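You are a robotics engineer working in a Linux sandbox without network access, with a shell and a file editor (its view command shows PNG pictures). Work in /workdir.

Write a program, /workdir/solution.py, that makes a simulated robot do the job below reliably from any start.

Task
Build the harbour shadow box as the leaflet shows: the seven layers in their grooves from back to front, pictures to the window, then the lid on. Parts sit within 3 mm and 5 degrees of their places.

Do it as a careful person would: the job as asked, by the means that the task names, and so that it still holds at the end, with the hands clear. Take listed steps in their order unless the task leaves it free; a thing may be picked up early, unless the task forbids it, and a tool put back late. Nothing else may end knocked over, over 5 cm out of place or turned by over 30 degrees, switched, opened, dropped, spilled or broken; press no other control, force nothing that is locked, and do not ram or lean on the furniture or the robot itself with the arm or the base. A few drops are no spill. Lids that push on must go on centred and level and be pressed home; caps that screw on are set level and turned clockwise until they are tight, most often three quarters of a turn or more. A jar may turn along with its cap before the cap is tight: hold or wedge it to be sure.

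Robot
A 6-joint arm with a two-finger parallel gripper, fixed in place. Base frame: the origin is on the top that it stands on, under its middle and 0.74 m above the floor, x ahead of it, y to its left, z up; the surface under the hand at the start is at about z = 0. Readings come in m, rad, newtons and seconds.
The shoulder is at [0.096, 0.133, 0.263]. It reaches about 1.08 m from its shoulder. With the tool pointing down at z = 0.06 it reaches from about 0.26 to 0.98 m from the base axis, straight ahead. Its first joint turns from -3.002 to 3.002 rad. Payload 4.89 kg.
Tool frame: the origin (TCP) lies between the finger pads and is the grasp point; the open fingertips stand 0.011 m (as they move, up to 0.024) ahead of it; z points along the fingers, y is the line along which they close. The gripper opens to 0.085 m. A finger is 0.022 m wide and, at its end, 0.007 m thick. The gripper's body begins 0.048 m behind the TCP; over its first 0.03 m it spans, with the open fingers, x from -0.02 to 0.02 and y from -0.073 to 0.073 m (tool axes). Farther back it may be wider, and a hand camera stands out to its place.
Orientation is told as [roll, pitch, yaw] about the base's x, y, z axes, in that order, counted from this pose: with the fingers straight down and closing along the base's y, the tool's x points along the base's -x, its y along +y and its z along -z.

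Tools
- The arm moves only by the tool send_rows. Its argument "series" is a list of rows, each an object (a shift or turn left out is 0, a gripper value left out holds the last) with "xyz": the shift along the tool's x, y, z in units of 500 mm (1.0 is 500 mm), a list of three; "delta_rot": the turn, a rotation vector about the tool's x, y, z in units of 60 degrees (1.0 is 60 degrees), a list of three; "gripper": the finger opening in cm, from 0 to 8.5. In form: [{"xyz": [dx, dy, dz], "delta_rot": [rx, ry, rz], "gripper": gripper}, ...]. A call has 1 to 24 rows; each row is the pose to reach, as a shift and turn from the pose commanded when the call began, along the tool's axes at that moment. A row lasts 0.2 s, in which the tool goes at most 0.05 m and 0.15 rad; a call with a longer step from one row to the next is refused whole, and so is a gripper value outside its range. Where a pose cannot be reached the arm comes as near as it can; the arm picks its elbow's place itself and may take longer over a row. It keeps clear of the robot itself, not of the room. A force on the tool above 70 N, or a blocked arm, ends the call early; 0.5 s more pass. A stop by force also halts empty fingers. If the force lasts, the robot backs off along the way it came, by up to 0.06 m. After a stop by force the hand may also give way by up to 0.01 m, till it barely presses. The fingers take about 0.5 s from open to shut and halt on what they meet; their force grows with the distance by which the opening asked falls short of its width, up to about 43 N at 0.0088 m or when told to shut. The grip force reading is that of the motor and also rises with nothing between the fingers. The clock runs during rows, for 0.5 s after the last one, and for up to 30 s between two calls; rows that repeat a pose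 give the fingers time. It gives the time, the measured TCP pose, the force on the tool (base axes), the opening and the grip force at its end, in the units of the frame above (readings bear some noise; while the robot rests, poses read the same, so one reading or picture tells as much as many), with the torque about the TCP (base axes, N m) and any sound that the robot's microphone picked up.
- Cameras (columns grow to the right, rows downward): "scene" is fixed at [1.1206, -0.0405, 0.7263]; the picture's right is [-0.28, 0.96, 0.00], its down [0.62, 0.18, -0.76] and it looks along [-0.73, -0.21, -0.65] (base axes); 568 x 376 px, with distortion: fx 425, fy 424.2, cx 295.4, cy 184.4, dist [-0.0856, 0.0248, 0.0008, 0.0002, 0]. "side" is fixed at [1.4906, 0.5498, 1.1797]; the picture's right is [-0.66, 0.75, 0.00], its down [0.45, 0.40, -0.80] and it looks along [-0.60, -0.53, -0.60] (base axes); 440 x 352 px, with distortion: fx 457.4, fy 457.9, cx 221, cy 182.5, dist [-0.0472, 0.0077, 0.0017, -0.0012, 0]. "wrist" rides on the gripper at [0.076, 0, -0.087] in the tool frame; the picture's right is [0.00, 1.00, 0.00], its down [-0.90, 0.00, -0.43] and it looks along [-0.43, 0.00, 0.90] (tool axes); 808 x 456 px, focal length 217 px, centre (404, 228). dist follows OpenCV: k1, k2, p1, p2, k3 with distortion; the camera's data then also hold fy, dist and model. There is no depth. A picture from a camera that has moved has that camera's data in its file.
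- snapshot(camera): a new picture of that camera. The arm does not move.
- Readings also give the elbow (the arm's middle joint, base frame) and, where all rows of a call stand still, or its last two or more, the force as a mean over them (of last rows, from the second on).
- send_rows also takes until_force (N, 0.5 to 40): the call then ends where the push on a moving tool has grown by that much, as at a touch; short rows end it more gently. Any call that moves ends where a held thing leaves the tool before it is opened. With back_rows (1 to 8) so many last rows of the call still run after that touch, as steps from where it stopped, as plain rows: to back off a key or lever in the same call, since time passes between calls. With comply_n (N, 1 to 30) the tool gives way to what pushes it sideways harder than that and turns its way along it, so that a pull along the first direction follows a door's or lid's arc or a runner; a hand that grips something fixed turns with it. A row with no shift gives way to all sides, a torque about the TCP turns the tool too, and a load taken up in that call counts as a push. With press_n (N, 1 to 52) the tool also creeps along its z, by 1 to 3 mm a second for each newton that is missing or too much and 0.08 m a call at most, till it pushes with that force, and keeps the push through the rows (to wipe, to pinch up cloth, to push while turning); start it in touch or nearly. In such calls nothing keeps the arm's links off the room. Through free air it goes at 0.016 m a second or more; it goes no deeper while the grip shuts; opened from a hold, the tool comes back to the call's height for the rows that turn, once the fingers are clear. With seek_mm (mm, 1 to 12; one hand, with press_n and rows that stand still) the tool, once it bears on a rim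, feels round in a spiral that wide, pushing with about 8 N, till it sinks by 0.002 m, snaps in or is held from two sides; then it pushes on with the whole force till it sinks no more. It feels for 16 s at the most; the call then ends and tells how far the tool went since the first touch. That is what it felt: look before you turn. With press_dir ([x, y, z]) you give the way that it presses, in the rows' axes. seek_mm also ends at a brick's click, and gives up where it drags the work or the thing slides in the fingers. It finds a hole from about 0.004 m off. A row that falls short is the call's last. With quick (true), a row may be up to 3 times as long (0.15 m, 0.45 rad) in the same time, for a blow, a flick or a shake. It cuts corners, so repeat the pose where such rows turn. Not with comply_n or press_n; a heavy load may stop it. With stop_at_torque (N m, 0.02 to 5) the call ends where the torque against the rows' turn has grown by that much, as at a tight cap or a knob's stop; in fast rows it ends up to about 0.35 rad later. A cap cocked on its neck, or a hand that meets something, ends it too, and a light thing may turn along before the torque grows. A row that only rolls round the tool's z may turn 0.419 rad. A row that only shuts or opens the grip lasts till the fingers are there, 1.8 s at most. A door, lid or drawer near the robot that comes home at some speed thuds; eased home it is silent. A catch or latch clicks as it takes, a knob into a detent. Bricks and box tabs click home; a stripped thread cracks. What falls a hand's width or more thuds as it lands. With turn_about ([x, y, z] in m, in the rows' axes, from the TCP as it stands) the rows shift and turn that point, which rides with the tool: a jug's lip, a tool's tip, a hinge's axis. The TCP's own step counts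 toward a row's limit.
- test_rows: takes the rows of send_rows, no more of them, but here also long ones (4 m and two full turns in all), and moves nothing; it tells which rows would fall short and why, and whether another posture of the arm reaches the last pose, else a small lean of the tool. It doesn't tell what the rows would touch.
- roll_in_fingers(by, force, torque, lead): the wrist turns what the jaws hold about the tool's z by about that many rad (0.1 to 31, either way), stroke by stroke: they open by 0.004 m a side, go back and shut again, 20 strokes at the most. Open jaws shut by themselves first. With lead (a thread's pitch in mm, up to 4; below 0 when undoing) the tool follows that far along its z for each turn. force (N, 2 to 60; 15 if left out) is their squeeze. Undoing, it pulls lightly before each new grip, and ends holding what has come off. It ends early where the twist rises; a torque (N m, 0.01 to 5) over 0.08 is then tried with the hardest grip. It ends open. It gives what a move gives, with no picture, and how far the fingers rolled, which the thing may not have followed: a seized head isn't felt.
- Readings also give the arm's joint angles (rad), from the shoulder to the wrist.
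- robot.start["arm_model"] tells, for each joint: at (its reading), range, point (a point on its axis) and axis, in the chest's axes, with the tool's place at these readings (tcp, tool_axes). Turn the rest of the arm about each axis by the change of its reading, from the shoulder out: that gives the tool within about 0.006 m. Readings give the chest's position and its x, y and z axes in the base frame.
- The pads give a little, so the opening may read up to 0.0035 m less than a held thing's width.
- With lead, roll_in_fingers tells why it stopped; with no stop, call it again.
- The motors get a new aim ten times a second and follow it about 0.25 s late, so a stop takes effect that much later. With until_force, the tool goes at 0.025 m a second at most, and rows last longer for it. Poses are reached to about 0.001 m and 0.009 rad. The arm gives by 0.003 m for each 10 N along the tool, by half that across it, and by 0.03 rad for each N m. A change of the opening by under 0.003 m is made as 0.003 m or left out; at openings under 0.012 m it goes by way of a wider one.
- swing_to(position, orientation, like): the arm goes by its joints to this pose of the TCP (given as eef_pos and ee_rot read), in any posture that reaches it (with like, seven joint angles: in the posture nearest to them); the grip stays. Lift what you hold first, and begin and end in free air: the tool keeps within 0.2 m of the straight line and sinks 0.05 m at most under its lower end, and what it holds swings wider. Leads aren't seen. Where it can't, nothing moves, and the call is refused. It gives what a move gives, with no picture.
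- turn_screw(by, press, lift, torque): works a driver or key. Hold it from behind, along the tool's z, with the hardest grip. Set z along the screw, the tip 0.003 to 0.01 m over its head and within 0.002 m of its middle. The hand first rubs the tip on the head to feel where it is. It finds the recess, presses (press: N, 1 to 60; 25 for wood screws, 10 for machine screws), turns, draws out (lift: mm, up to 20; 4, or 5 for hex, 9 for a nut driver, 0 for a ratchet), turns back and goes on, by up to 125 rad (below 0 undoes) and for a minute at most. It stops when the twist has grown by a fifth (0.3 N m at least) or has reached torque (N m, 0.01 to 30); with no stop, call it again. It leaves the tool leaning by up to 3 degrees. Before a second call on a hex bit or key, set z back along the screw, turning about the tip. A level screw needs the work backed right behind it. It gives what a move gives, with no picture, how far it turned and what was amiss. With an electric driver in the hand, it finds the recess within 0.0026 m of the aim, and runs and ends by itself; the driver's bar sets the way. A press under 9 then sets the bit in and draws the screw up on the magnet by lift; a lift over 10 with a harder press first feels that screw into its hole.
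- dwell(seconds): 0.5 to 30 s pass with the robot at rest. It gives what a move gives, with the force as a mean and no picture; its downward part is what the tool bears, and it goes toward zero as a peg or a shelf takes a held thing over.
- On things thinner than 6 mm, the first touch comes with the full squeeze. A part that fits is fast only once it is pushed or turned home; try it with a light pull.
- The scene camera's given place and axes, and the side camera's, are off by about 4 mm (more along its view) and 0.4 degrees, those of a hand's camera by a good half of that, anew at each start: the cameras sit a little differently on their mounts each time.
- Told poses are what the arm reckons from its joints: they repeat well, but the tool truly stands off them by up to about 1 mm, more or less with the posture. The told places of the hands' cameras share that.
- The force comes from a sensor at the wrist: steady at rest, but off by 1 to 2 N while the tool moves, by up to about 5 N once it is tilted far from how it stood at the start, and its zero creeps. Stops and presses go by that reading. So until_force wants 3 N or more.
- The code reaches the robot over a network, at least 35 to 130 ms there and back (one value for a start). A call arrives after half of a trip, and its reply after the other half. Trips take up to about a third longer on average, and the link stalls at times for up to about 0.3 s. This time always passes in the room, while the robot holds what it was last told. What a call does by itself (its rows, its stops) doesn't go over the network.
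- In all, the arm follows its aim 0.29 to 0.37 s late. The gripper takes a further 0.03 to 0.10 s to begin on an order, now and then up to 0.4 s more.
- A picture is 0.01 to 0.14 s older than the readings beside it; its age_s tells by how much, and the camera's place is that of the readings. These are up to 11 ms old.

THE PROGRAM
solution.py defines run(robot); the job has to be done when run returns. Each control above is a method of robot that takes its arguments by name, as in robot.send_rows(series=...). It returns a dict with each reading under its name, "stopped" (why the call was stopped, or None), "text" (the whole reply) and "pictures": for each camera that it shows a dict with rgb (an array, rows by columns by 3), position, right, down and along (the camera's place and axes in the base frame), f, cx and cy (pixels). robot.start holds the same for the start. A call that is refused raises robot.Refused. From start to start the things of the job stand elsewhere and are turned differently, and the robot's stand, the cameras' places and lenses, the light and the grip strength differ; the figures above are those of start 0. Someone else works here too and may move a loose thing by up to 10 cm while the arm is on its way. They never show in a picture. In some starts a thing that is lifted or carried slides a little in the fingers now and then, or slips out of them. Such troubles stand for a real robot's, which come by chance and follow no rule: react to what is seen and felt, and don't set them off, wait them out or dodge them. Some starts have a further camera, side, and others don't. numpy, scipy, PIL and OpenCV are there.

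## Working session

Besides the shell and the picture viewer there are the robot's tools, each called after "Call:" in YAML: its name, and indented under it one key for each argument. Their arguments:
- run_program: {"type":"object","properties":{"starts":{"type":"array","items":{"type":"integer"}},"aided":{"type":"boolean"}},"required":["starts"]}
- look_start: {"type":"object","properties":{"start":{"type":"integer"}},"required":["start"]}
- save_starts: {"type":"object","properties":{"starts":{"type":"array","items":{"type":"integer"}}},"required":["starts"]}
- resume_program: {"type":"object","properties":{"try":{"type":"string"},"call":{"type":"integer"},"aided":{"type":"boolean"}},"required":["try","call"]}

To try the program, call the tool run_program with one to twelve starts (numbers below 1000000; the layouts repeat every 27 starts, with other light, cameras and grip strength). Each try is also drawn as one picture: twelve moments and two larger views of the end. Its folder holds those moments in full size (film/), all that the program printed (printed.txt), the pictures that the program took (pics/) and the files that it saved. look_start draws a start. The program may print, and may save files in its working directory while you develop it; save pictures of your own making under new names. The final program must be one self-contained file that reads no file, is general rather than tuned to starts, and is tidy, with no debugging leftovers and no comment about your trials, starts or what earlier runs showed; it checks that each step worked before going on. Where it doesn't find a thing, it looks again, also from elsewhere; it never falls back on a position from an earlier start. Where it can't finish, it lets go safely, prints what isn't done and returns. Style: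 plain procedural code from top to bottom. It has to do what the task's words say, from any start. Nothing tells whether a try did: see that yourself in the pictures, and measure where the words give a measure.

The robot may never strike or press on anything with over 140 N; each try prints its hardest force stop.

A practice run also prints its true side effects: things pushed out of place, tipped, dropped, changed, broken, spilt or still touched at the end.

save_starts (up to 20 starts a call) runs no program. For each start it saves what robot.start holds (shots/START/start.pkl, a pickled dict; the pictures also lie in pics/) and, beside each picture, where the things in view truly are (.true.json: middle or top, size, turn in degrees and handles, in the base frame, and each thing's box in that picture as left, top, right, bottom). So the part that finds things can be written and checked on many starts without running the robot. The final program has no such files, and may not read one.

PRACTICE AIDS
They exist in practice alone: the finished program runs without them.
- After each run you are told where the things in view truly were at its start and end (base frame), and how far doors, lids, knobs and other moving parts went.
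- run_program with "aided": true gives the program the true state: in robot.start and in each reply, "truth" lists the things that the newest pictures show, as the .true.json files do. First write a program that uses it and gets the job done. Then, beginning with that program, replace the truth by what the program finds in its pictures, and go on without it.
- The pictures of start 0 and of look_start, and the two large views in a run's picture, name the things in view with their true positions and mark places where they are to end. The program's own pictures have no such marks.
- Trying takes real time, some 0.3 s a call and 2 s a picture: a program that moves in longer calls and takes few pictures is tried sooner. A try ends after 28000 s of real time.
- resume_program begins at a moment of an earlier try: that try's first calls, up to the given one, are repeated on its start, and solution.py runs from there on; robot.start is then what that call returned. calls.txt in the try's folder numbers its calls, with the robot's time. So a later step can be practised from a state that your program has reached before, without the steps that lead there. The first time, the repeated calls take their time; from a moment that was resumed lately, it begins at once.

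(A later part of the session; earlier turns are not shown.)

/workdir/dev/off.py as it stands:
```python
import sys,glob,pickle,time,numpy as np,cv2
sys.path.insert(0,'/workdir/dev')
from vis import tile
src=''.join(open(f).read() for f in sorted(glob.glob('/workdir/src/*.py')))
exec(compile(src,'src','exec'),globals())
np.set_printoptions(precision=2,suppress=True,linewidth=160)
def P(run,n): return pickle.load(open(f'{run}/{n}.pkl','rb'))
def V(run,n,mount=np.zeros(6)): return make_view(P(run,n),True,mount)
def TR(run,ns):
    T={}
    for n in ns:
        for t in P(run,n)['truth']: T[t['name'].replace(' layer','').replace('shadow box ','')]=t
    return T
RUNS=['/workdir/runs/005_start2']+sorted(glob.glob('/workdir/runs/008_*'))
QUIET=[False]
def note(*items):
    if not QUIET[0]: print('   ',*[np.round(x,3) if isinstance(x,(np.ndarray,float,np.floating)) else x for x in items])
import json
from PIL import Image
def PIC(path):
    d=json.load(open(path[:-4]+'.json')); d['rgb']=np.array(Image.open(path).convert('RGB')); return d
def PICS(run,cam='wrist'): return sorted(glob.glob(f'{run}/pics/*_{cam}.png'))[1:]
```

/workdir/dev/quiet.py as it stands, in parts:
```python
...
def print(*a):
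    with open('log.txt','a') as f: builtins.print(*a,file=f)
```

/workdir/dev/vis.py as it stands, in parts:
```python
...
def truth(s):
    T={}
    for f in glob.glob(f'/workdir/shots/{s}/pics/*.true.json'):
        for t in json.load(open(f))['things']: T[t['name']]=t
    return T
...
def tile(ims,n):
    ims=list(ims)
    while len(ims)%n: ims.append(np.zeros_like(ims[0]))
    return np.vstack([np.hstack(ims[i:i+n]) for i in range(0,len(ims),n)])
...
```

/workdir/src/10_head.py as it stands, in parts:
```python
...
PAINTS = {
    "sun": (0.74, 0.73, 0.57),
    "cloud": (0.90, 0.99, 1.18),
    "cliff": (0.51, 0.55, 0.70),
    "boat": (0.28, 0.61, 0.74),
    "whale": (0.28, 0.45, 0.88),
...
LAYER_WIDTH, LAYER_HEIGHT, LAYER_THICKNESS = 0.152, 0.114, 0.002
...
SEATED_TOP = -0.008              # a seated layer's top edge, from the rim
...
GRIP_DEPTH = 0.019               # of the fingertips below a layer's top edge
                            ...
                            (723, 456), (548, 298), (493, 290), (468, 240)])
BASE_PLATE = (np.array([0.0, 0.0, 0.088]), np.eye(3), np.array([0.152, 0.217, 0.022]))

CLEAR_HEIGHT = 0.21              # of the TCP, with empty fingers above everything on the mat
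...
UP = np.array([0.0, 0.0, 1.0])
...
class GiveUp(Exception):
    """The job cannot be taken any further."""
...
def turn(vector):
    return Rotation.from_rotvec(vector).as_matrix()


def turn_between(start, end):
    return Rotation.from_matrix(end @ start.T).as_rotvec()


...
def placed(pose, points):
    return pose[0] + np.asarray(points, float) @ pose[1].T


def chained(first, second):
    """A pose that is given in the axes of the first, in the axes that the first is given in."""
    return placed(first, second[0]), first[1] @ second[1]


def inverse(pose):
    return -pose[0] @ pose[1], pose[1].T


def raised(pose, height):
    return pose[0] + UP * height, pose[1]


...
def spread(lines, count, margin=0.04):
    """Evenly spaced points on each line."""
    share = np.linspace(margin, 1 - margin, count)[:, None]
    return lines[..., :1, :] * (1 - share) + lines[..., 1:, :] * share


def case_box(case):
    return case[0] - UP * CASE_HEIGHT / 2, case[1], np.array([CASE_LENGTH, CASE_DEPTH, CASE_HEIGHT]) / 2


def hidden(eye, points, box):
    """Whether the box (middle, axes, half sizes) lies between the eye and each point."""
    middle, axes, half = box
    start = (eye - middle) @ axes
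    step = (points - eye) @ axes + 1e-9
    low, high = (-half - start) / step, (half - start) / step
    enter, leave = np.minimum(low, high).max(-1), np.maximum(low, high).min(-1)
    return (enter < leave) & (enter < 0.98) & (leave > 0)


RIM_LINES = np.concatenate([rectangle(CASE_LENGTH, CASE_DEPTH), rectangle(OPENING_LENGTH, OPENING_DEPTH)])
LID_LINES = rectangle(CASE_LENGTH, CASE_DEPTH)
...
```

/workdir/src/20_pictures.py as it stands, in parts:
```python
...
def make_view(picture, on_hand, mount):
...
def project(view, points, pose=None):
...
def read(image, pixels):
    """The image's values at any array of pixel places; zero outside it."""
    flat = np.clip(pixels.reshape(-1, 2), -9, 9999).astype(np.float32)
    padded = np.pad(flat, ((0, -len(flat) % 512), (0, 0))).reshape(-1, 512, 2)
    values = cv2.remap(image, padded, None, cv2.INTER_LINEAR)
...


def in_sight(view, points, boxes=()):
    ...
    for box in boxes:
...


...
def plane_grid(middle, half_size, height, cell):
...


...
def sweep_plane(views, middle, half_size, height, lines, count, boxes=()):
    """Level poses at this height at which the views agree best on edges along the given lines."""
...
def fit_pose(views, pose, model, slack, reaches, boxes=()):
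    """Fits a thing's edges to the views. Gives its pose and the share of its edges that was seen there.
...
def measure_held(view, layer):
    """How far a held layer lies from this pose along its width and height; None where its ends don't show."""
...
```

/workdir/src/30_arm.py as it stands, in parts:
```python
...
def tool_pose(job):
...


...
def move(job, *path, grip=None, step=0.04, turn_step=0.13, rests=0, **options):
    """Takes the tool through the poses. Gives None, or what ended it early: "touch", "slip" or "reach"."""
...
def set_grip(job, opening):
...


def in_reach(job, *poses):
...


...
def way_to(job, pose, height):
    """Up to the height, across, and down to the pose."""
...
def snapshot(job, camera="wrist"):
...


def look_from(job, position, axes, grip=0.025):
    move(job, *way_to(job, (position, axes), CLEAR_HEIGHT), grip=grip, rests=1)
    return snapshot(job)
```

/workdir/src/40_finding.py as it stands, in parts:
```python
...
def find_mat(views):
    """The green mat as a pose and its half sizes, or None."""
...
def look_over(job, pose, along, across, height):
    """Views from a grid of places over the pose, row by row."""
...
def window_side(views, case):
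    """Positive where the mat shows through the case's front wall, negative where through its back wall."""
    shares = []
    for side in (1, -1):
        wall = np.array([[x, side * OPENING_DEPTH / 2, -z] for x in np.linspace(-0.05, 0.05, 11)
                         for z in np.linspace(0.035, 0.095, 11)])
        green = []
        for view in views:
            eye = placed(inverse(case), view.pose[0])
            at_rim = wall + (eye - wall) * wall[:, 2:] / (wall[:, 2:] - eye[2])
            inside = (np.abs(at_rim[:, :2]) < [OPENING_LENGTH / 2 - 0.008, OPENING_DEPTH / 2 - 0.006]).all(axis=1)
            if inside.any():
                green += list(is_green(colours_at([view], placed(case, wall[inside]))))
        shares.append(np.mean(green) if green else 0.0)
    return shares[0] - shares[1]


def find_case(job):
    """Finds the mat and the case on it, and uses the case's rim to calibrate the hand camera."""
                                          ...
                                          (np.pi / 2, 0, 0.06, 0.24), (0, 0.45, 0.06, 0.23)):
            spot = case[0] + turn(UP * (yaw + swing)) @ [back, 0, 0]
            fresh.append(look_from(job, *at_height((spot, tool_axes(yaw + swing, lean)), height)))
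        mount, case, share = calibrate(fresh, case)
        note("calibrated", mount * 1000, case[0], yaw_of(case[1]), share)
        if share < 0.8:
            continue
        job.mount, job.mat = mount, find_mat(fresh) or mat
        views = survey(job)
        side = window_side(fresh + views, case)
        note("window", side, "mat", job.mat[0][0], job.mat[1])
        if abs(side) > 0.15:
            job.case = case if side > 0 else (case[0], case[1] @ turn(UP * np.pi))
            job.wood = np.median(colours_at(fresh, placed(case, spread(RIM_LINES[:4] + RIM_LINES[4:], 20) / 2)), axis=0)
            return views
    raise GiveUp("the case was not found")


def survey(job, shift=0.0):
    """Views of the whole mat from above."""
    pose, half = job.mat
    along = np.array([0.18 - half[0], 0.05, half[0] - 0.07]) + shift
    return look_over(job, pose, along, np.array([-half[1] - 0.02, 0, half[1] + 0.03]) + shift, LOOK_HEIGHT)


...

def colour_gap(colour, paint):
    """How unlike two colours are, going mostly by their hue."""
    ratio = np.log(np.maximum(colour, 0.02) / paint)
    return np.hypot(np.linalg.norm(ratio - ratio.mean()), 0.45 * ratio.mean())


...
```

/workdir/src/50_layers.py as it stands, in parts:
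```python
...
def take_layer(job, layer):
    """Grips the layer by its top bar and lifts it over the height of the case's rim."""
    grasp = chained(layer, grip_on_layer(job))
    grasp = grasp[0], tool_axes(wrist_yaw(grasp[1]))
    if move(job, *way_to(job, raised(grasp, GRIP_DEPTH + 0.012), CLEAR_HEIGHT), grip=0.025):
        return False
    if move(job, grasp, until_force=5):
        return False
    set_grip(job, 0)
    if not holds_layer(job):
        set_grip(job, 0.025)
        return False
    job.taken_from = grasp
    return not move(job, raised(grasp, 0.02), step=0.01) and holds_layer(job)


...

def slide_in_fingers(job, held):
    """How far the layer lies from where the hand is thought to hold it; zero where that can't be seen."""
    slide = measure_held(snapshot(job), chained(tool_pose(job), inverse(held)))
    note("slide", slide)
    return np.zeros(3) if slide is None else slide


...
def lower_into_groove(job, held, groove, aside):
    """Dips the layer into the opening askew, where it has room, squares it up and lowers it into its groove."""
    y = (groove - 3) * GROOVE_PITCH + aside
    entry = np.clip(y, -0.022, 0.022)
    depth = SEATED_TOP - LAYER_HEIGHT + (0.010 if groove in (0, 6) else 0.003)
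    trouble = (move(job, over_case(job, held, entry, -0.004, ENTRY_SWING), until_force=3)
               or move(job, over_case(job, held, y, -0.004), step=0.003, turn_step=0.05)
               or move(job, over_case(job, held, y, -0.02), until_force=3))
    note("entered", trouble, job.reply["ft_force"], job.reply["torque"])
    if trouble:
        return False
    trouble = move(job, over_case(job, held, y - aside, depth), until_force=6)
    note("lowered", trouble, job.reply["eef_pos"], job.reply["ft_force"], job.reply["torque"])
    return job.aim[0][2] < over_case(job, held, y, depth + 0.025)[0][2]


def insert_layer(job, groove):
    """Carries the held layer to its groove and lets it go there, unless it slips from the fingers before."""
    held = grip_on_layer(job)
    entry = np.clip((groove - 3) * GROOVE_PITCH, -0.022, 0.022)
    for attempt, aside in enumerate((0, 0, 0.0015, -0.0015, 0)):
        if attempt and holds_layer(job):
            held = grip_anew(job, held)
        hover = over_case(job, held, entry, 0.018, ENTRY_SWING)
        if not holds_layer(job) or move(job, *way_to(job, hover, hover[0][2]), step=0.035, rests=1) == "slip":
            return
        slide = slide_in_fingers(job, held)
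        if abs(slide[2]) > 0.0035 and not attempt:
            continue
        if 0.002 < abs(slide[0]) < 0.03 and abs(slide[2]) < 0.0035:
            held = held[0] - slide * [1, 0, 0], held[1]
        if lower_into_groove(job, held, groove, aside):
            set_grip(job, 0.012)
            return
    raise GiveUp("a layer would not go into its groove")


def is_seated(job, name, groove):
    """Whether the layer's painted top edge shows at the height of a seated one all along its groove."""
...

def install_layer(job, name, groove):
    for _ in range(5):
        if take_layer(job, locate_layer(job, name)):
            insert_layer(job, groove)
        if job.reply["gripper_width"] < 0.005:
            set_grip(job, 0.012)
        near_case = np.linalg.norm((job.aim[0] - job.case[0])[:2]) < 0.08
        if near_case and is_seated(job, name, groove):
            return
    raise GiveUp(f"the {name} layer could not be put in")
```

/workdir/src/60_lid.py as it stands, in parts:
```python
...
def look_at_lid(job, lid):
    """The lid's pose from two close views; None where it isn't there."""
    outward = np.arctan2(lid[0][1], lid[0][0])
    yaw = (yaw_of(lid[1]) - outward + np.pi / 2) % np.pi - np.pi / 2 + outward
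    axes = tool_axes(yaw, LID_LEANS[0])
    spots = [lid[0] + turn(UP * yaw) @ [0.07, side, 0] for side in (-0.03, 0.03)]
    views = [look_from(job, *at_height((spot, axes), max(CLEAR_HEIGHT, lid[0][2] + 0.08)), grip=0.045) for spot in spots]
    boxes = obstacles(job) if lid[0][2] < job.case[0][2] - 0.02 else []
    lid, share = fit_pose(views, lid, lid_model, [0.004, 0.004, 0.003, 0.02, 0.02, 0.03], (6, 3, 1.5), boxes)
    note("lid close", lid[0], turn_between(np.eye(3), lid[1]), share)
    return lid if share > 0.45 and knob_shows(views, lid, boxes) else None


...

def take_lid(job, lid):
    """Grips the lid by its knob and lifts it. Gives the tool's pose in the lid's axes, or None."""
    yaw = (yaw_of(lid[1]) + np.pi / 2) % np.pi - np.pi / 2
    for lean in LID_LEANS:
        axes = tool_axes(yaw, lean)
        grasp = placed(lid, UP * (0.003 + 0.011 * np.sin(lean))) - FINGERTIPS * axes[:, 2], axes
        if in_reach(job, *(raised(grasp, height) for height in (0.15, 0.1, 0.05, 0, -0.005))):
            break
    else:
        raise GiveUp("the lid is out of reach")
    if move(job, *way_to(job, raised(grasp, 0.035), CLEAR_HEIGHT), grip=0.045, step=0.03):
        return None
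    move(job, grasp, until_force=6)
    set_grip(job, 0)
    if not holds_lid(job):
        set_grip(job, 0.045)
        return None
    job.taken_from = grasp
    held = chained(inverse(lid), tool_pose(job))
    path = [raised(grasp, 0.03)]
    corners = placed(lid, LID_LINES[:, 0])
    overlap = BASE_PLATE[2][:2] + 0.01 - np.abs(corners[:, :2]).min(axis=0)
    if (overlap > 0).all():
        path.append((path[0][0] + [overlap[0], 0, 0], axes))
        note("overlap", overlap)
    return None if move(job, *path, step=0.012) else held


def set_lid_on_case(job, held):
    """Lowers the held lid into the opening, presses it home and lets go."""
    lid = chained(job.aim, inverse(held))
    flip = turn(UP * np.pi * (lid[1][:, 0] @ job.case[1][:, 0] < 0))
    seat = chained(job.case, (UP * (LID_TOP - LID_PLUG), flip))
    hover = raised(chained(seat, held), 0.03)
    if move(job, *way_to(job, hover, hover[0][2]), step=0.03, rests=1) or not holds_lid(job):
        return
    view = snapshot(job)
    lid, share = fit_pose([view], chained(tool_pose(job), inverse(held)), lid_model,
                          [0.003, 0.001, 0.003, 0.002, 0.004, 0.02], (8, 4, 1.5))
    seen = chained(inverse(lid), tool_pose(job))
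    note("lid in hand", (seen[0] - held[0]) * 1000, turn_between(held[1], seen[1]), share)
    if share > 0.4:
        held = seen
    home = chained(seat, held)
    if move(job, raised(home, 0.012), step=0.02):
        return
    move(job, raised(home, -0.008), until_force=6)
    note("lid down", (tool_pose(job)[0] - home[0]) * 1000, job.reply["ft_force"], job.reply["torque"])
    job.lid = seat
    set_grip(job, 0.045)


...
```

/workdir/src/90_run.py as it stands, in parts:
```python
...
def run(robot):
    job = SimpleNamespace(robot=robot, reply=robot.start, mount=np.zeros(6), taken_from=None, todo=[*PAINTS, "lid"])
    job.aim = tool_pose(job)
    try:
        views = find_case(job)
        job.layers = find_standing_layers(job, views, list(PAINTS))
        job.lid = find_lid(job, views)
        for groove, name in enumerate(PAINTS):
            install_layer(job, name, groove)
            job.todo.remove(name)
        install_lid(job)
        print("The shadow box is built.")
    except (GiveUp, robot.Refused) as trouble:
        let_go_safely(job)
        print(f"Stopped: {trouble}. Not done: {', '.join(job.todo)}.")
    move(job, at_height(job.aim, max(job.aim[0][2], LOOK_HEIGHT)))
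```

```bash
cd /workdir && cut -c1-210 runs/009_start102/log.txt | grep -v "  edge" | head -70
```

```text
[8|9|5] case first [ 0.4783 -0.205   0.1449] -0.002 0.952
[26|17|9] calibrated [-1.0192  1.1934 -0.7536 -3.9432  3.7647 -0.431 ] [ 0.48   -0.2049  0.1458] -0.001 0.97
[50|35|18] window 0.588 mat [ 0.4375 -0.245   0.009 ] [0.3675 0.155 ]
[50|35|18] standing [ 0.1514 -0.0811  0.0648] 1.582 0.947 None None
[50|35|18] standing [ 0.2554 -0.3138  0.0653] -0.014 0.923 [0.4413 0.4343 0.8706] [0.5554 0.5608 0.7599]
[50|35|18] standing [ 0.1525 -0.2075  0.0648] 1.594 0.918 None None
[50|35|18] standing [ 0.2553 -0.3766  0.0648] 0.002 0.893 [0.7402 0.7795 0.6362] None
[50|35|18] standing [ 0.255  -0.2528  0.067 ] 0.009 0.87 [0.3095 0.7097 0.8681] [0.4848 0.4959 0.5034]
[50|35|18] standing [ 0.7057 -0.1315  0.0634] -0.0 0.857 None [0.5108 0.5385 0.5351]
[50|35|18] standing [ 0.7054 -0.2105  0.065 ] 0.008 0.857 [0.8232 0.9447 1.1418] [0.4711 0.4911 0.474 ]
[50|35|18] standing [ 0.7052 -0.3718  0.0654] -0.003 0.853 [0.4619 0.5336 0.6717] None
[50|35|18] standing [ 0.7052 -0.2925  0.0648] -0.0 0.822 [0.3048 0.6191 0.5422] [0.4943 0.5823 0.55  ]
[50|35|18] [[0.68 0.68 0.68 0.68 0.68 0.68 0.68]
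 [0.79 0.57 0.38 0.75 0.57 0.25 0.8 ]
 [0.69 0.69 0.69 0.69 0.69 0.69 0.69]
 [0.29 0.57 0.59 0.66 0.66 0.66 0.66]
 [0.73 0.75 0.68 0.16 0.44 0.73 0.48]
 [0.48 0.56 0.44 0.6  0.6  0.6  0.6 ]
 [0.51 0.14 0.33 0.7  0.76 0.56 0.58]
 [0.7  0.51 0.28 0.72 0.72 0.55 0.6 ]
 [0.64 0.69 0.58 0.46 0.74 0.82 0.22]]
[50|35|18] lid [ 0.2554 -0.1496  0.0213] 0.0 0.965
[50|35|18] lid [ 0.2557 -0.148   0.0264] 3.137 0.95
[50|35|18] lid [ 0.2555 -0.1509  0.0205] 3.134 0.953
[50|35|18] lid [ 0.2554 -0.1493  0.0205] 0.0 0.962
[50|35|18] lid [ 0.2555 -0.1506  0.0199] 3.139 0.953
[77|39|20] close sun [ 0.2549 -0.3764  0.0657] [ 0.0288 -0.0001  0.0001] 0.91 [0.6648 0.6791 0.5404] None 0.202
[86|45|21] slide [-0.0011  0.      0.0005]
[92|48|21] entered None [ 0.   0.4 -0.9] [-0.06  0.02 -0.01]
[96|49|21] STOP [ 0.4801 -0.2443  0.1653] [ 0.002 -0.002  0.   ] [-0.3  0.   1.3] 0.002 17.8 stopped in row 3: the force on the tool changed by as much a
[96|49|21] lowered touch [ 0.4801 -0.2443  0.1653] [-0.3  0.   1.3] [-0.03 -0.1   0.  ]
[104|56|24] close cloud [ 0.705  -0.2113  0.0656] [ 0.0313  0.     -0.0019] 0.924 [0.7669 0.8678 1.0355] None 0.218
[113|62|25] slide [-0.0002  0.      0.0003]
[118|65|25] entered None [-0.3  0.   0.1] [-0.01 -0.05  0.  ]
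[123|66|25] STOP [ 0.4804 -0.2311  0.1569] [-0.002  0.002  0.   ] [0.3 0.2 1.3] 0.002 17.8 stopped in row 3: the force on the tool changed by as much a
[123|66|25] lowered touch [ 0.4804 -0.2311  0.1569] [0.3 0.2 1.3] [-0.05 -0.05  0.  ]
[130|73|28] close cliff [ 0.7045 -0.3716  0.0652] [ 0.0251 -0.0011 -0.0008] 0.896 [0.4217 0.4808 0.6076] None 0.232
[140|79|29] slide [ 0.0001  0.     -0.    ]
[146|82|29] entered None [-1.   0.7  0.1] [-0.09 -0.09  0.  ]
[150|83|29] STOP [ 0.4797 -0.2175  0.1539] [-0.007 -0.004  0.   ] [-0.6  0.1  0.6] 0.002 17.1 stopped in row 3: the force on the tool changed by as much a
[150|83|29] lowered touch [ 0.4797 -0.2175  0.1539] [-0.6  0.1  0.6] [-0.11 -0.18 -0.01]
[158|90|32] close boat [ 0.2549 -0.2513  0.0656] [ 0.0256  0.0043 -0.0004] 0.889 [0.2411 0.5432 0.6644] [0.4477 0.5009 0.5339] 0.135
[168|96|33] slide [-0.0006  0.     -0.0003]
[169|97|33] STOP [ 0.4807 -0.2056  0.2729] [ 0.007 -0.002  0.253] [-0.6  0.3 -0.7] 0.002 17.6 stopped in row 1: the force on the tool changed by as much a
[169|97|33] entered touch [-0.6  0.3 -0.7] [-0.05 -0.08 -0.01]
[174|99|33] STOP [ 0.4797 -0.2045  0.2741] [-0.004 -0.001 -0.993] [-0.2  0.4 -0.3] 0.002 17.3 stopped in row 1: the force on the tool changed by as much a
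[183|105|34] slide [-0.0011  0.      0.0026]
[188|108|34] STOP [ 0.4797 -0.2051  0.2609] [-0.002  0.    -0.005] [ 0.3  0.3 -0.7] 0.002 17.7 stopped in row 1: the force on the tool changed by as much a
[188|108|34] entered touch [ 0.3  0.3 -0.7] [-0.04  0.04 -0.01]
[192|110|34] STOP [ 0.4805 -0.205   0.2659] [-0.002  0.    -1.004] [-0.6 -0.1  0.8] 0.002 17.0 stopped in row 1: the force on the tool changed by as much a
[201|116|35] slide [-0.0016  0.      0.0022]
[206|119|35] STOP [ 0.4793 -0.2037  0.2607] [0.    0.003 0.   ] [-0.5  0.  -0.6] 0.002 17.4 stopped in row 1: the force on the tool changed by as much a
[206|119|35] entered touch [-0.5  0.  -0.6] [ 0.   -0.05  0.  ]
[210|121|35] STOP [ 0.4807 -0.2051  0.2658] [ 0.002 -0.003 -1.   ] [-0.4  0.6  0.4] 0.002 17.1 stopped in row 1: the force on the tool changed by as much a
[218|127|36] slide [-0.0019  0.      0.0033]
[223|130|36] STOP [ 0.4793 -0.2064  0.2608] [0.001 0.    0.   ] [ 0.3  0.6 -1. ] 0.002 17.1 stopped in row 1: the force on the tool changed by as much a
[223|130|36] entered touch [ 0.3  0.6 -1. ] [-0.08  0.09 -0.01]
[228|132|36] STOP [ 0.4806 -0.205   0.266 ] [-0.002 -0.004 -1.007] [-0.3  0.4  0.5] 0.002 17.0 stopped in row 1: the force on the tool changed by as much a
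[236|138|37] slide [-0.002   0.      0.0023]
[241|141|37] STOP [ 0.4794 -0.2046  0.26  ] [0.003 0.002 0.   ] [ 0.3 -0.1 -0.9] 0.002 17.0 stopped in row 1: the force on the tool changed by as much a
[241|141|37] entered touch [ 0.3 -0.1 -0.9] [ 0.    0.05 -0.02]
[246|143|37] STOP [ 0.2556 -0.2533  0.1445] [-0.002 -0.002  0.002] [-0.2  0.4 -0.2] 0.002 17.0 stopped in row 1: the force on the tool changed by as much a
```

View /workdir/runs/009_start102/film.png

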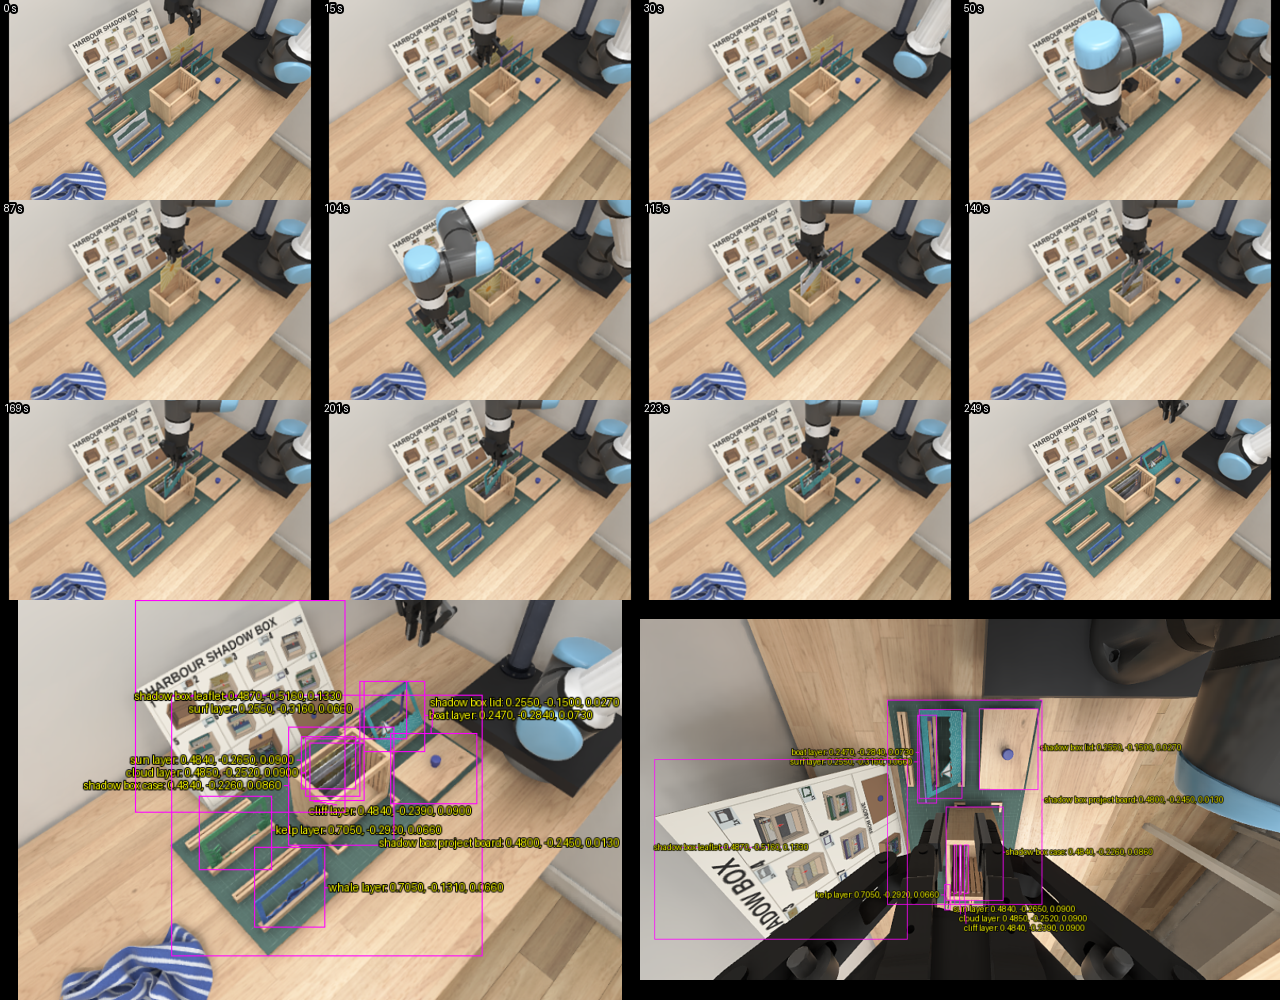

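```bash
cd /workdir && grep -E "^slid|^lid up|^lid shut" runs/008_*/log.txt | cut -c1-170; cd dev; cat > t8.py <<'E'
from off import *
run='/workdir/runs/009_start102'
ps=PICS(run); print(len(ps))
m=np.array([-1.0192,1.1934,-0.7536,-3.9432,3.7647,-0.431])/1000
ims=[]
for k in (8,9,10,13):
    v=make_view(PIC(ps[k]),True,m); im=np.ascontiguousarray(PIC(ps[k])['rgb'][:,:,::-1])
    im=np.clip(im.astype(float)**0.6*9.2,0,255).astype(np.uint8)
    for z,c in ((0.066,(0,0,255)),(0.11,(0,255,0)),(0.122,(255,0,0))):
        pts=np.array([[0.151,y,z] for y in np.linspace(-0.217,0.217,30)]+[[x,-0.217,z] for x in np.linspace(-.1,.151,20)])
        for u,w in project(v,pts): cv2.circle(im,(int(round(u)),int(round(w))),1,c,-1)
    ims.append(im[:260])
cv2.imwrite('/workdir/v/a.png',tile(ims,2))
E
python3 t8.py
```

```text
runs/008_start1/log.txt:lid shut t 237.3 p [0.2641, -0.2005, 0.0518] r [0.002, 0.441, 0.0] F [0.0, -1.6, 0.7] T [0.37, -0.06, -0.15] w 0.024 g 37.9 stop None
runs/008_start1/log.txt:lid up t 241.1 p [0.2636, -0.2008, 0.2217] r [0.004, 0.441, 0.0] F [-0.4, -2.0, -2.0] T [0.28, -0.02, -0.11] w 0.024 g 37.7 stop None
runs/008_start13/log.txt:lid shut t 236.0 p [0.2641, -0.1003, 0.0524] r [0.004, 0.438, 0.002] F [0.8, 0.6, 0.5] T [-0.03, 0.04, 0.06] w 0.0239 g 31.7 stop None
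runs/008_start13/log.txt:lid up t 239.9 p [0.2634, -0.1, 0.2219] r [0.004, 0.438, 0.004] F [0.2, 0.2, -0.8] T [0.01, 0.0, 0.01] w 0.0239 g 31.9 stop None
runs/008_start21/log.txt:lid shut t 223.8 p [0.2644, -0.1496, 0.052] r [0.0, 0.438, 0.0] F [-2.5, 2.2, -0.9] T [-0.16, -0.22, 0.11] w 0.024 g 20.9 stop None
runs/008_start21/log.txt:lid up t 228.2 p [0.2647, -0.1503, 0.2218] r [0.0, 0.438, 0.0] F [-3.5, 1.2, -2.7] T [-0.15, -0.34, 0.06] w 0.024 g 20.6 stop None
runs/008_start3/log.txt:lid shut t 223.9 p [0.2646, -0.2002, 0.0519] r [-0.004, 0.438, 0.0] F [2.3, -0.8, 1.2] T [0.19, 0.23, -0.07] w 0.024 g 39.4 stop None
runs/008_start3/log.txt:lid up t 227.6 p [0.2643, -0.2001, 0.2215] r [-0.002, 0.438, 0.0] F [1.1, -0.6, -1.7] T [0.04, 0.14, -0.07] w 0.024 g 38.7 stop None
runs/008_start34/log.txt:lid shut t 220.7 p [0.265, -0.198, 0.0516] r [0.0, 0.436, -0.007] F [-0.9, 1.3, 2.8] T [-0.16, -0.31, 0.08] w 0.0 g 22.9 stop None
runs/008_start34/log.txt:lid up t 224.4 p [0.265, -0.1995, 0.2221] r [0.003, 0.438, -0.004] F [-1.0, 1.7, 2.4] T [-0.22, -0.31, 0.09] w 0.0 g 23.3 stop None
runs/008_start42/log.txt:lid shut t 231.5 p [0.2642, -0.1995, 0.0525] r [-0.002, 0.442, -0.002] F [1.2, -2.3, 1.1] T [0.34, 0.05, -0.17] w 0.0241 g 39.2 stop None
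runs/008_start42/log.txt:lid up t 235.3 p [0.2638, -0.1997, 0.2222] r [-0.002, 0.44, 0.0] F [0.9, -2.1, -0.7] T [0.28, 0.02, -0.15] w 0.0241 g 39.0 stop None
runs/008_start5/log.txt:lid shut t 229.3 p [0.214, -0.1493, 0.0521] r [-0.007, 0.442, -0.005] F [1.1, 2.2, 3.3] T [-0.23, 0.16, 0.05] w 0.0241 g 33.4 stop None
runs/008_start5/log.txt:slid t 233.1 p [0.2333, -0.2895, 0.0812] r [-0.001, 0.441, -0.002] F [0.8, 0.8, -1.2] T [-0.11, 0.08, 0.05] w 0.0241 g 33.6 stop None
runs/008_start5/log.txt:lid up t 235.4 p [0.2333, -0.2894, 0.2217] r [-0.001, 0.441, -0.002] F [1.2, 0.5, -1.9] T [-0.06, 0.17, 0.02] w 0.0241 g 34.6 stop None
runs/008_start7/log.txt:lid shut t 218.4 p [0.2642, -0.2006, 0.0517] r [0.005, 0.438, 0.002] F [-0.6, -0.9, -0.2] T [0.15, 0.04, -0.04] w 0.0239 g 38.9 stop None
runs/008_start7/log.txt:lid up t 222.8 p [0.2652, -0.2006, 0.2214] r [0.004, 0.438, 0.0] F [-0.2, -0.9, -2.2] T [0.12, 0.01, -0.07] w 0.0237 g 39.0 stop None
36
```

View /workdir/v/a.png

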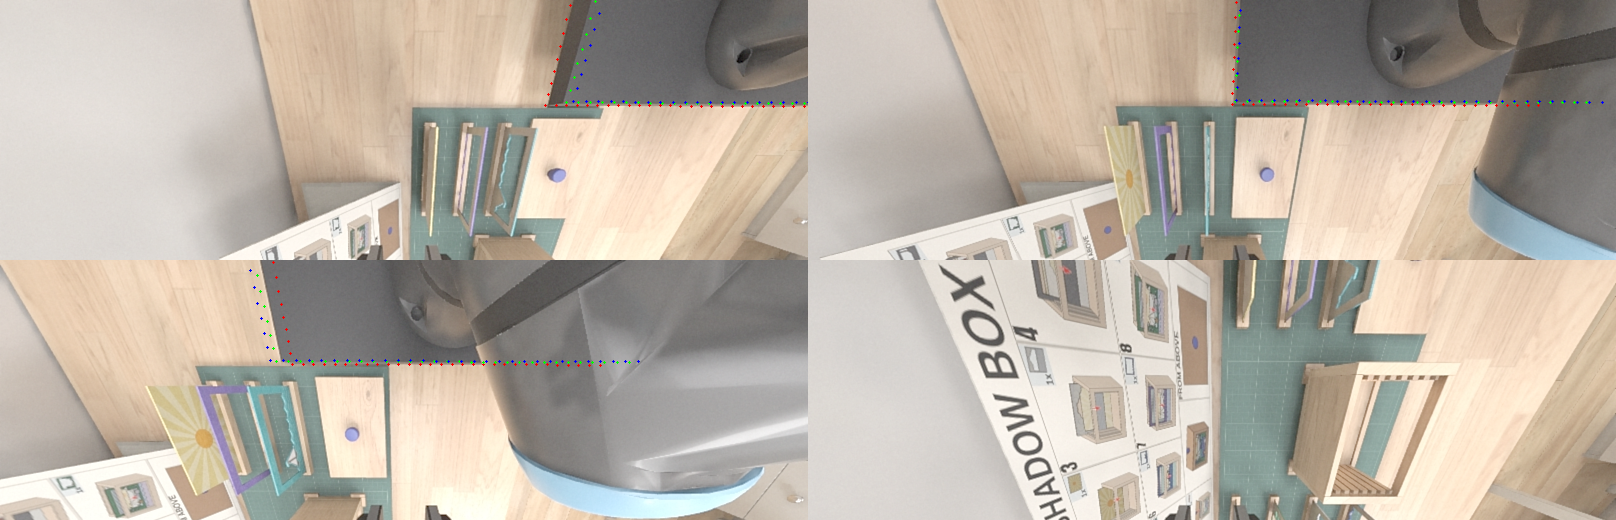

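```bash
cd /workdir && grep "  edge" runs/009_start102/log.txt | cut -c1-90 | head -21; cd dev; python3 - <<'E'
from vis import *
from collections import Counter
c={}
for s in range(27):
    T=truth(s); M=np.array(T['cliff layer']['centre'][:2])-[.225,-.126] if 'cliff layer' in T else np.array(T['kelp layer']['centre'][:2])-[.225,-.046]
    c.setdefault(tuple(np.round(M,2)),[]).append(s)
print(c)
E
```

```text
[99|52|22]   edge -0.002 [0.4852 0.4793 0.3579] 1.0
[99|52|22]   edge -0.001 [0.7649 0.8035 0.683 ] 1.0
[99|52|22]   edge -0.001 [0.9616 1.0134 0.8917] 1.0
[99|52|22]   edge 0.0 [0.9969 1.0443 0.9027] 1.0
[99|52|22]   edge 0.001 [0.9865 1.0192 0.8827] 1.0
[99|52|22]   edge 0.001 [0.9562 0.9822 0.8774] 1.0
[99|52|22]   edge 0.002 [0.9392 0.9269 0.8425] 1.0
[126|69|26]   edge -0.002 [0.4165 0.4546 0.5126] 0.0
[126|69|26]   edge -0.001 [0.6783 0.7725 0.9189] 1.0
[126|69|26]   edge -0.001 [0.943  1.0843 1.3124] 1.0
[126|69|26]   edge 0.0 [1.0196 1.1729 1.4233] 1.0
[126|69|26]   edge 0.001 [1.0203 1.1508 1.3775] 1.0
[126|69|26]   edge 0.001 [0.9612 1.0613 1.2526] 1.0
[126|69|26]   edge 0.002 [0.8801 0.9224 1.0441] 0.967
[154|86|30]   edge -0.002 [0.7776 0.7471 0.7446] 0.0
[154|86|30]   edge -0.001 [0.7739 0.7496 0.7471] 0.0
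[154|86|30]   edge -0.001 [0.7629 0.741  0.7352] 0.0
[154|86|30]   edge 0.0 [0.7624 0.7287 0.7141] 0.0
[154|86|30]   edge 0.001 [0.7645 0.7284 0.7135] 0.0
[154|86|30]   edge 0.001 [0.7744 0.736  0.7274] 0.0
[154|86|30]   edge 0.002 [0.7861 0.749  0.7475] 0.0
{(np.float64(0.48), np.float64(-0.3)): [0, 1, 3, 4, 7, 8, 9, 14, 15, 17, 19, 20, 24, 25, 26], (np.float64(0.43), np.float64(-0.24)): [2, 5, 6, 10, 12, 16, 18], (np.float64(0.48), np.float64(-0.24)): [11, 21, 22], (np.float64(0.48), np.float64(-0.2)): [13, 23]}
```

```bash
cd /workdir && python3 - <<'E'
import re
def sub(f,a,b,n=1):
    s=open('src/'+f).read(); assert a in s,(f,a); open('src/'+f,'w').write(s.replace(a,b))
sub('10_head.py','BASE_PLATE = (np.array([0.0, 0.0, 0.088]), np.eye(3), np.array([0.152, 0.217, 0.022]))','BASE_PLATE = (np.array([0.0, 0.0, 0.086]), np.eye(3), np.array([0.152, 0.217, 0.018]))   # the robot\'s own')
sub('30_arm.py','''def look_from(job, position, axes, grip=0.025):
    move(job, *way_to(job, (position, axes), CLEAR_HEIGHT), grip=grip, rests=1)''','''def look_from(job, position, axes):
    move(job, *way_to(job, (position, axes), CLEAR_HEIGHT), rests=1)''')
sub('90_run.py','''    try:
        views = find_case(job)''','''    try:
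        set_grip(job, 0.025)
        views = find_case(job)''')
sub('60_lid.py',', grip=0.045) for spot in spots]',') for spot in spots]')
sub('50_layers.py','''depth = SEATED_TOP - LAYER_HEIGHT + (0.010 if groove in (0, 6) else 0.003)''','''depth = SEATED_TOP - LAYER_HEIGHT + GRIP_DEPTH + (0.010 if groove in (0, 6) else 0.004)''')
sub('50_layers.py','''depth + 0.025)[0][2]''','''depth + 0.02)[0][2]''')
s=open('src/50_layers.py').read()
i=s.index('    shares = []\n    for aside in np.arange(-0.0015'); j=s.index('def install_layer')
s=s[:i]+'''    if case_has_shifted(job, view):
        return is_seated(job, name, groove)
    shares = []
    for aside in np.arange(-0.0015, 0.0016, 0.0005):
        edge = placed(job.case, [[x, y + aside, SEATED_TOP] for x in np.linspace(-0.066, 0.066, 30)])
        edge = edge[in_sight(view, edge)]
        own, behind = (read(view.rgb, project(view, edge - back * job.case[1][:, 1])) / job.wood for back in (0, 0.0025))
        painted = [colour_gap(colour, PAINTS[name], 0) < 0.3 for colour in own]
        shares.append(np.mean(painted & (np.linalg.norm(own - behind, axis=1) > 0.2)))
    note("seated", name, np.round(shares, 2))
    return max(shares) > 0.7


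'''+s[j:]
s=s.replace('''def slide_in_fingers(job, held):
    """How far the layer lies from where the hand is thought to hold it; zero where that can't be seen."""
    slide = measure_held(snapshot(job), chained(tool_pose(job), inverse(held)))''','''def slide_in_fingers(job, view, held):
    """How far the layer lies from where the hand is thought to hold it; zero where that can't be seen."""
    slide = measure_held(view, chained(tool_pose(job), inverse(held)))''')
s=s.replace('''        slide = slide_in_fingers(job, held)
''','''        view = snapshot(job)
        slide = slide_in_fingers(job, view, held)
        if case_has_shifted(job, view):
            continue
''')
open('src/50_layers.py','w').write(s)
sub('40_finding.py','''def colour_gap(colour, paint):
    """How unlike two colours are, going mostly by their hue."""
    ratio = np.log(np.maximum(colour, 0.02) / paint)
    return np.hypot(np.linalg.norm(ratio - ratio.mean()), 0.45 * ratio.mean())''','''def colour_gap(colour, paint, by_brightness=0.45):
    """How unlike two colours are, going mostly by their hue."""
    ratio = np.log(np.maximum(colour, 0.02) / paint)
    return np.hypot(np.linalg.norm(ratio - ratio.mean()), by_brightness * ratio.mean())''')
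sub('40_finding.py','''def survey(job, shift=0.0):''','''def case_has_shifted(job, view):
    """Checks the case's place in the view, and finds it anew if it isn't there."""
    case, share = fit_pose([view], job.case, rim_model, [0.002, 0.002, 1e-5, 1e-5, 1e-5, 0.01], (4, 2, 1.5))
    note("case check", (case[0] - job.case[0]) * 1000, share)
    if share > 0.7 and np.linalg.norm(case[0] - job.case[0]) < 0.002:
        return False
    job.searches += 1
    if job.searches > 6:
        raise GiveUp("the case does not stay in its place")
    axes = job.case[1] @ turn(UP * np.pi * (job.case[1][0, 0] < 0))
    views = look_over(job, (job.case[0], axes), (0.03, 0.1), (-0.06, 0.06), 0.31)
    guesses = [guess for lift in (0, 0.008) for guess in sweep_plane(views, job.case[0], 0.22, job.case[0][2] + lift, RIM_LINES, 2)]
    case, share = max((fit_pose(views, guess, rim_model, [0.005, 0.005, 0.005, 0.03, 0.03, 0.03], (4, 2.5, 1.5))
                       for guess in guesses), key=lambda fit: fit[1])
    note("case anew", case[0], turn_between(job.case[1], case[1]), share)
    if share < 0.7:
        raise GiveUp("the case was lost from sight")
    job.case = case[0], case[1] @ turn(UP * np.pi * (case[1][:, 0] @ job.case[1][:, 0] < 0))
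    return True


def survey(job, shift=0.0):''')
sub('40_finding.py','''        views = survey(job)
''','''        views = survey(job)
        job.mat = find_mat(views) or job.mat
''')
sub('40_finding.py','''    along = np.array([0.18 - half[0], 0.05, half[0] - 0.07]) + shift''','''    along = np.array([0.2 - half[0], 0.06, half[0] - 0.07]) + shift''')
sub('90_run.py','taken_from=None, ','taken_from=None, searches=0,\n                          ')
s=open('src/60_lid.py').read()
i=s.index('    path = [raised(grasp, 0.03)]'); j=s.index('def set_lid_on_case')
s=s[:i]+'''    lifted = raised(grasp, 0.03)
    return None if move(job, lifted, (lifted[0] + way_out(job, lid, lifted), axes), step=0.012) else held


'''+s[j:]
s=s.replace('''def take_lid(job, lid):''','''def way_out(job, lid, tool):
    """The shortest level shift that takes the lid from under the robot's base plate and keeps it off the case."""
    outline = placed(lid, spread(LID_LINES, 12, 0).reshape(-1, 3))
    shifts = plane_grid((0, 0), 0.2, 0.0, 0.01).reshape(-1, 3)
    for shift in shifts[np.argsort(np.linalg.norm(shifts, axis=1))]:
        swept = outline + np.linspace(0, 1, 12)[:, None, None] * shift
        if gap_to(swept[-1] * [1, 1, 0] + UP * BASE_PLATE[0][2], BASE_PLATE).min() > 0.009 and (
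                np.linalg.norm(shift) < 0.005 or
                gap_to(swept, case_box(job.case)).min() > 0.02 and in_reach(job, (tool[0] + shift, tool[1]))):
            note("way out", shift)
            return shift
    raise GiveUp("the lid cannot be got from under the robot's base")


def take_lid(job, lid):''')
open('src/60_lid.py','w').write(s)
sub('10_head.py','''def hidden(''','''def gap_to(points, box):
    """How far each point lies outside the box (middle, axes, half sizes); negative inside."""
    return (np.abs((points - box[0]) @ box[1]) - box[2]).max(axis=-1)


def hidden(''')
E
dev/build.sh
```

```text
977 solution.py
```

Call:
run_program:
  starts: [103,110]

```text
start 103: the program ran to its end; ended at 317 s after 188 calls; force stops 0; side effects: none; picture: runs/010_start103/film.png
truly, at the start (base frame, m): sun layer middle [0.254, -0.376, 0.066], turned -180.0 degrees; cloud layer middle [0.704, -0.211, 0.066], turned -180.0 degrees; cliff layer middle [0.704, -0.371, 0.066], turned -180.0 degrees; boat layer middle [0.254, -0.251, 0.066], turned -180.0 degrees; whale layer middle [0.704, -0.131, 0.066], turned -180.0 degrees; surf layer middle [0.254, -0.314, 0.066], turned -180.0 degrees; kelp layer middle [0.704, -0.291, 0.066], turned -180.0 degrees; shadow box lid middle [0.254, -0.15, 0.027], turned -180.0 degrees; shadow box case middle [0.479, -0.205, 0.078], turned -180.0 degrees; shadow box project board middle [0.479, -0.245, 0.013], turned -180.0 degrees
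truly, at the end (base frame, m): sun layer middle [0.479, -0.243, 0.082], turned -180.0 degrees; cloud layer middle [0.479, -0.23, 0.082], turned -180.0 degrees; cliff layer middle [0.479, -0.218, 0.082], turned -180.0 degrees; boat layer middle [0.479, -0.204, 0.082], turned -180.0 degrees; whale layer middle [0.703, -0.07, 0.014], turned -180.0 degrees; surf layer middle [0.254, -0.314, 0.066], turned -180.0 degrees; kelp layer middle [0.704, -0.291, 0.066], turned -180.0 degrees; shadow box lid middle [0.254, -0.15, 0.027], turned -180.0 degrees; shadow box case middle [0.479, -0.205, 0.078], turned -180.0 degrees; shadow box project board middle [0.479, -0.245, 0.013], turned -180.0 degrees; cotton cloth middle [1.018, -0.197, 0.019], its own corners [[1.13, -0.269, 0.015], [1.094, -0.172, 0.001], [1.086, -0.063, 0.001], [0.912, -0.243, 0.001]], 31% lying open
Stopped: a layer would not go into its groove. Not done: whale, surf, kelp, lid.

start 110: the program ran to its end; ended at 295 s after 201 calls; force stops 0; side effects: none; picture: runs/010_start110/film.png
truly, at the start (base frame, m): sun layer middle [0.205, -0.376, 0.066], turned -180.0 degrees; cloud layer middle [0.655, -0.211, 0.066], turned -180.0 degrees; cliff layer middle [0.655, -0.371, 0.066], turned -180.0 degrees; boat layer middle [0.205, -0.251, 0.066], turned -180.0 degrees; whale layer middle [0.655, -0.131, 0.066], turned 180.0 degrees; surf layer middle [0.205, -0.314, 0.066], turned -180.0 degrees; kelp layer middle [0.655, -0.291, 0.066], turned -180.0 degrees; shadow box lid middle [0.205, -0.15, 0.027], turned -180.0 degrees; shadow box case middle [0.43, -0.205, 0.078], turned -180.0 degrees; shadow box project board middle [0.43, -0.245, 0.013], turned -180.0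 degrees
truly, at the end (base frame, m): sun layer middle [0.429, -0.244, 0.082], turned 180.0 degrees; cloud layer middle [0.429, -0.231, 0.082], turned -180.0 degrees; cliff layer middle [0.43, -0.218, 0.082], turned -180.0 degrees; boat layer middle [0.43, -0.205, 0.082], turned -180.0 degrees; whale layer middle [0.431, -0.192, 0.082], turned -180.0 degrees; surf layer middle [0.43, -0.179, 0.082], turned -180.0 degrees; kelp layer middle [0.43, -0.166, 0.082], turned 180.0 degrees; shadow box lid middle [0.43, -0.204, 0.159], turned 180.0 degrees; shadow box case middle [0.43, -0.205, 0.078], turned 180.0 degrees; shadow box project board middle [0.43, -0.245, 0.013], turned 180.0 degrees; shadow box leaflet middle [0.446, -0.527, 0.133], turned 180.0 degrees
The shadow box is built.
```

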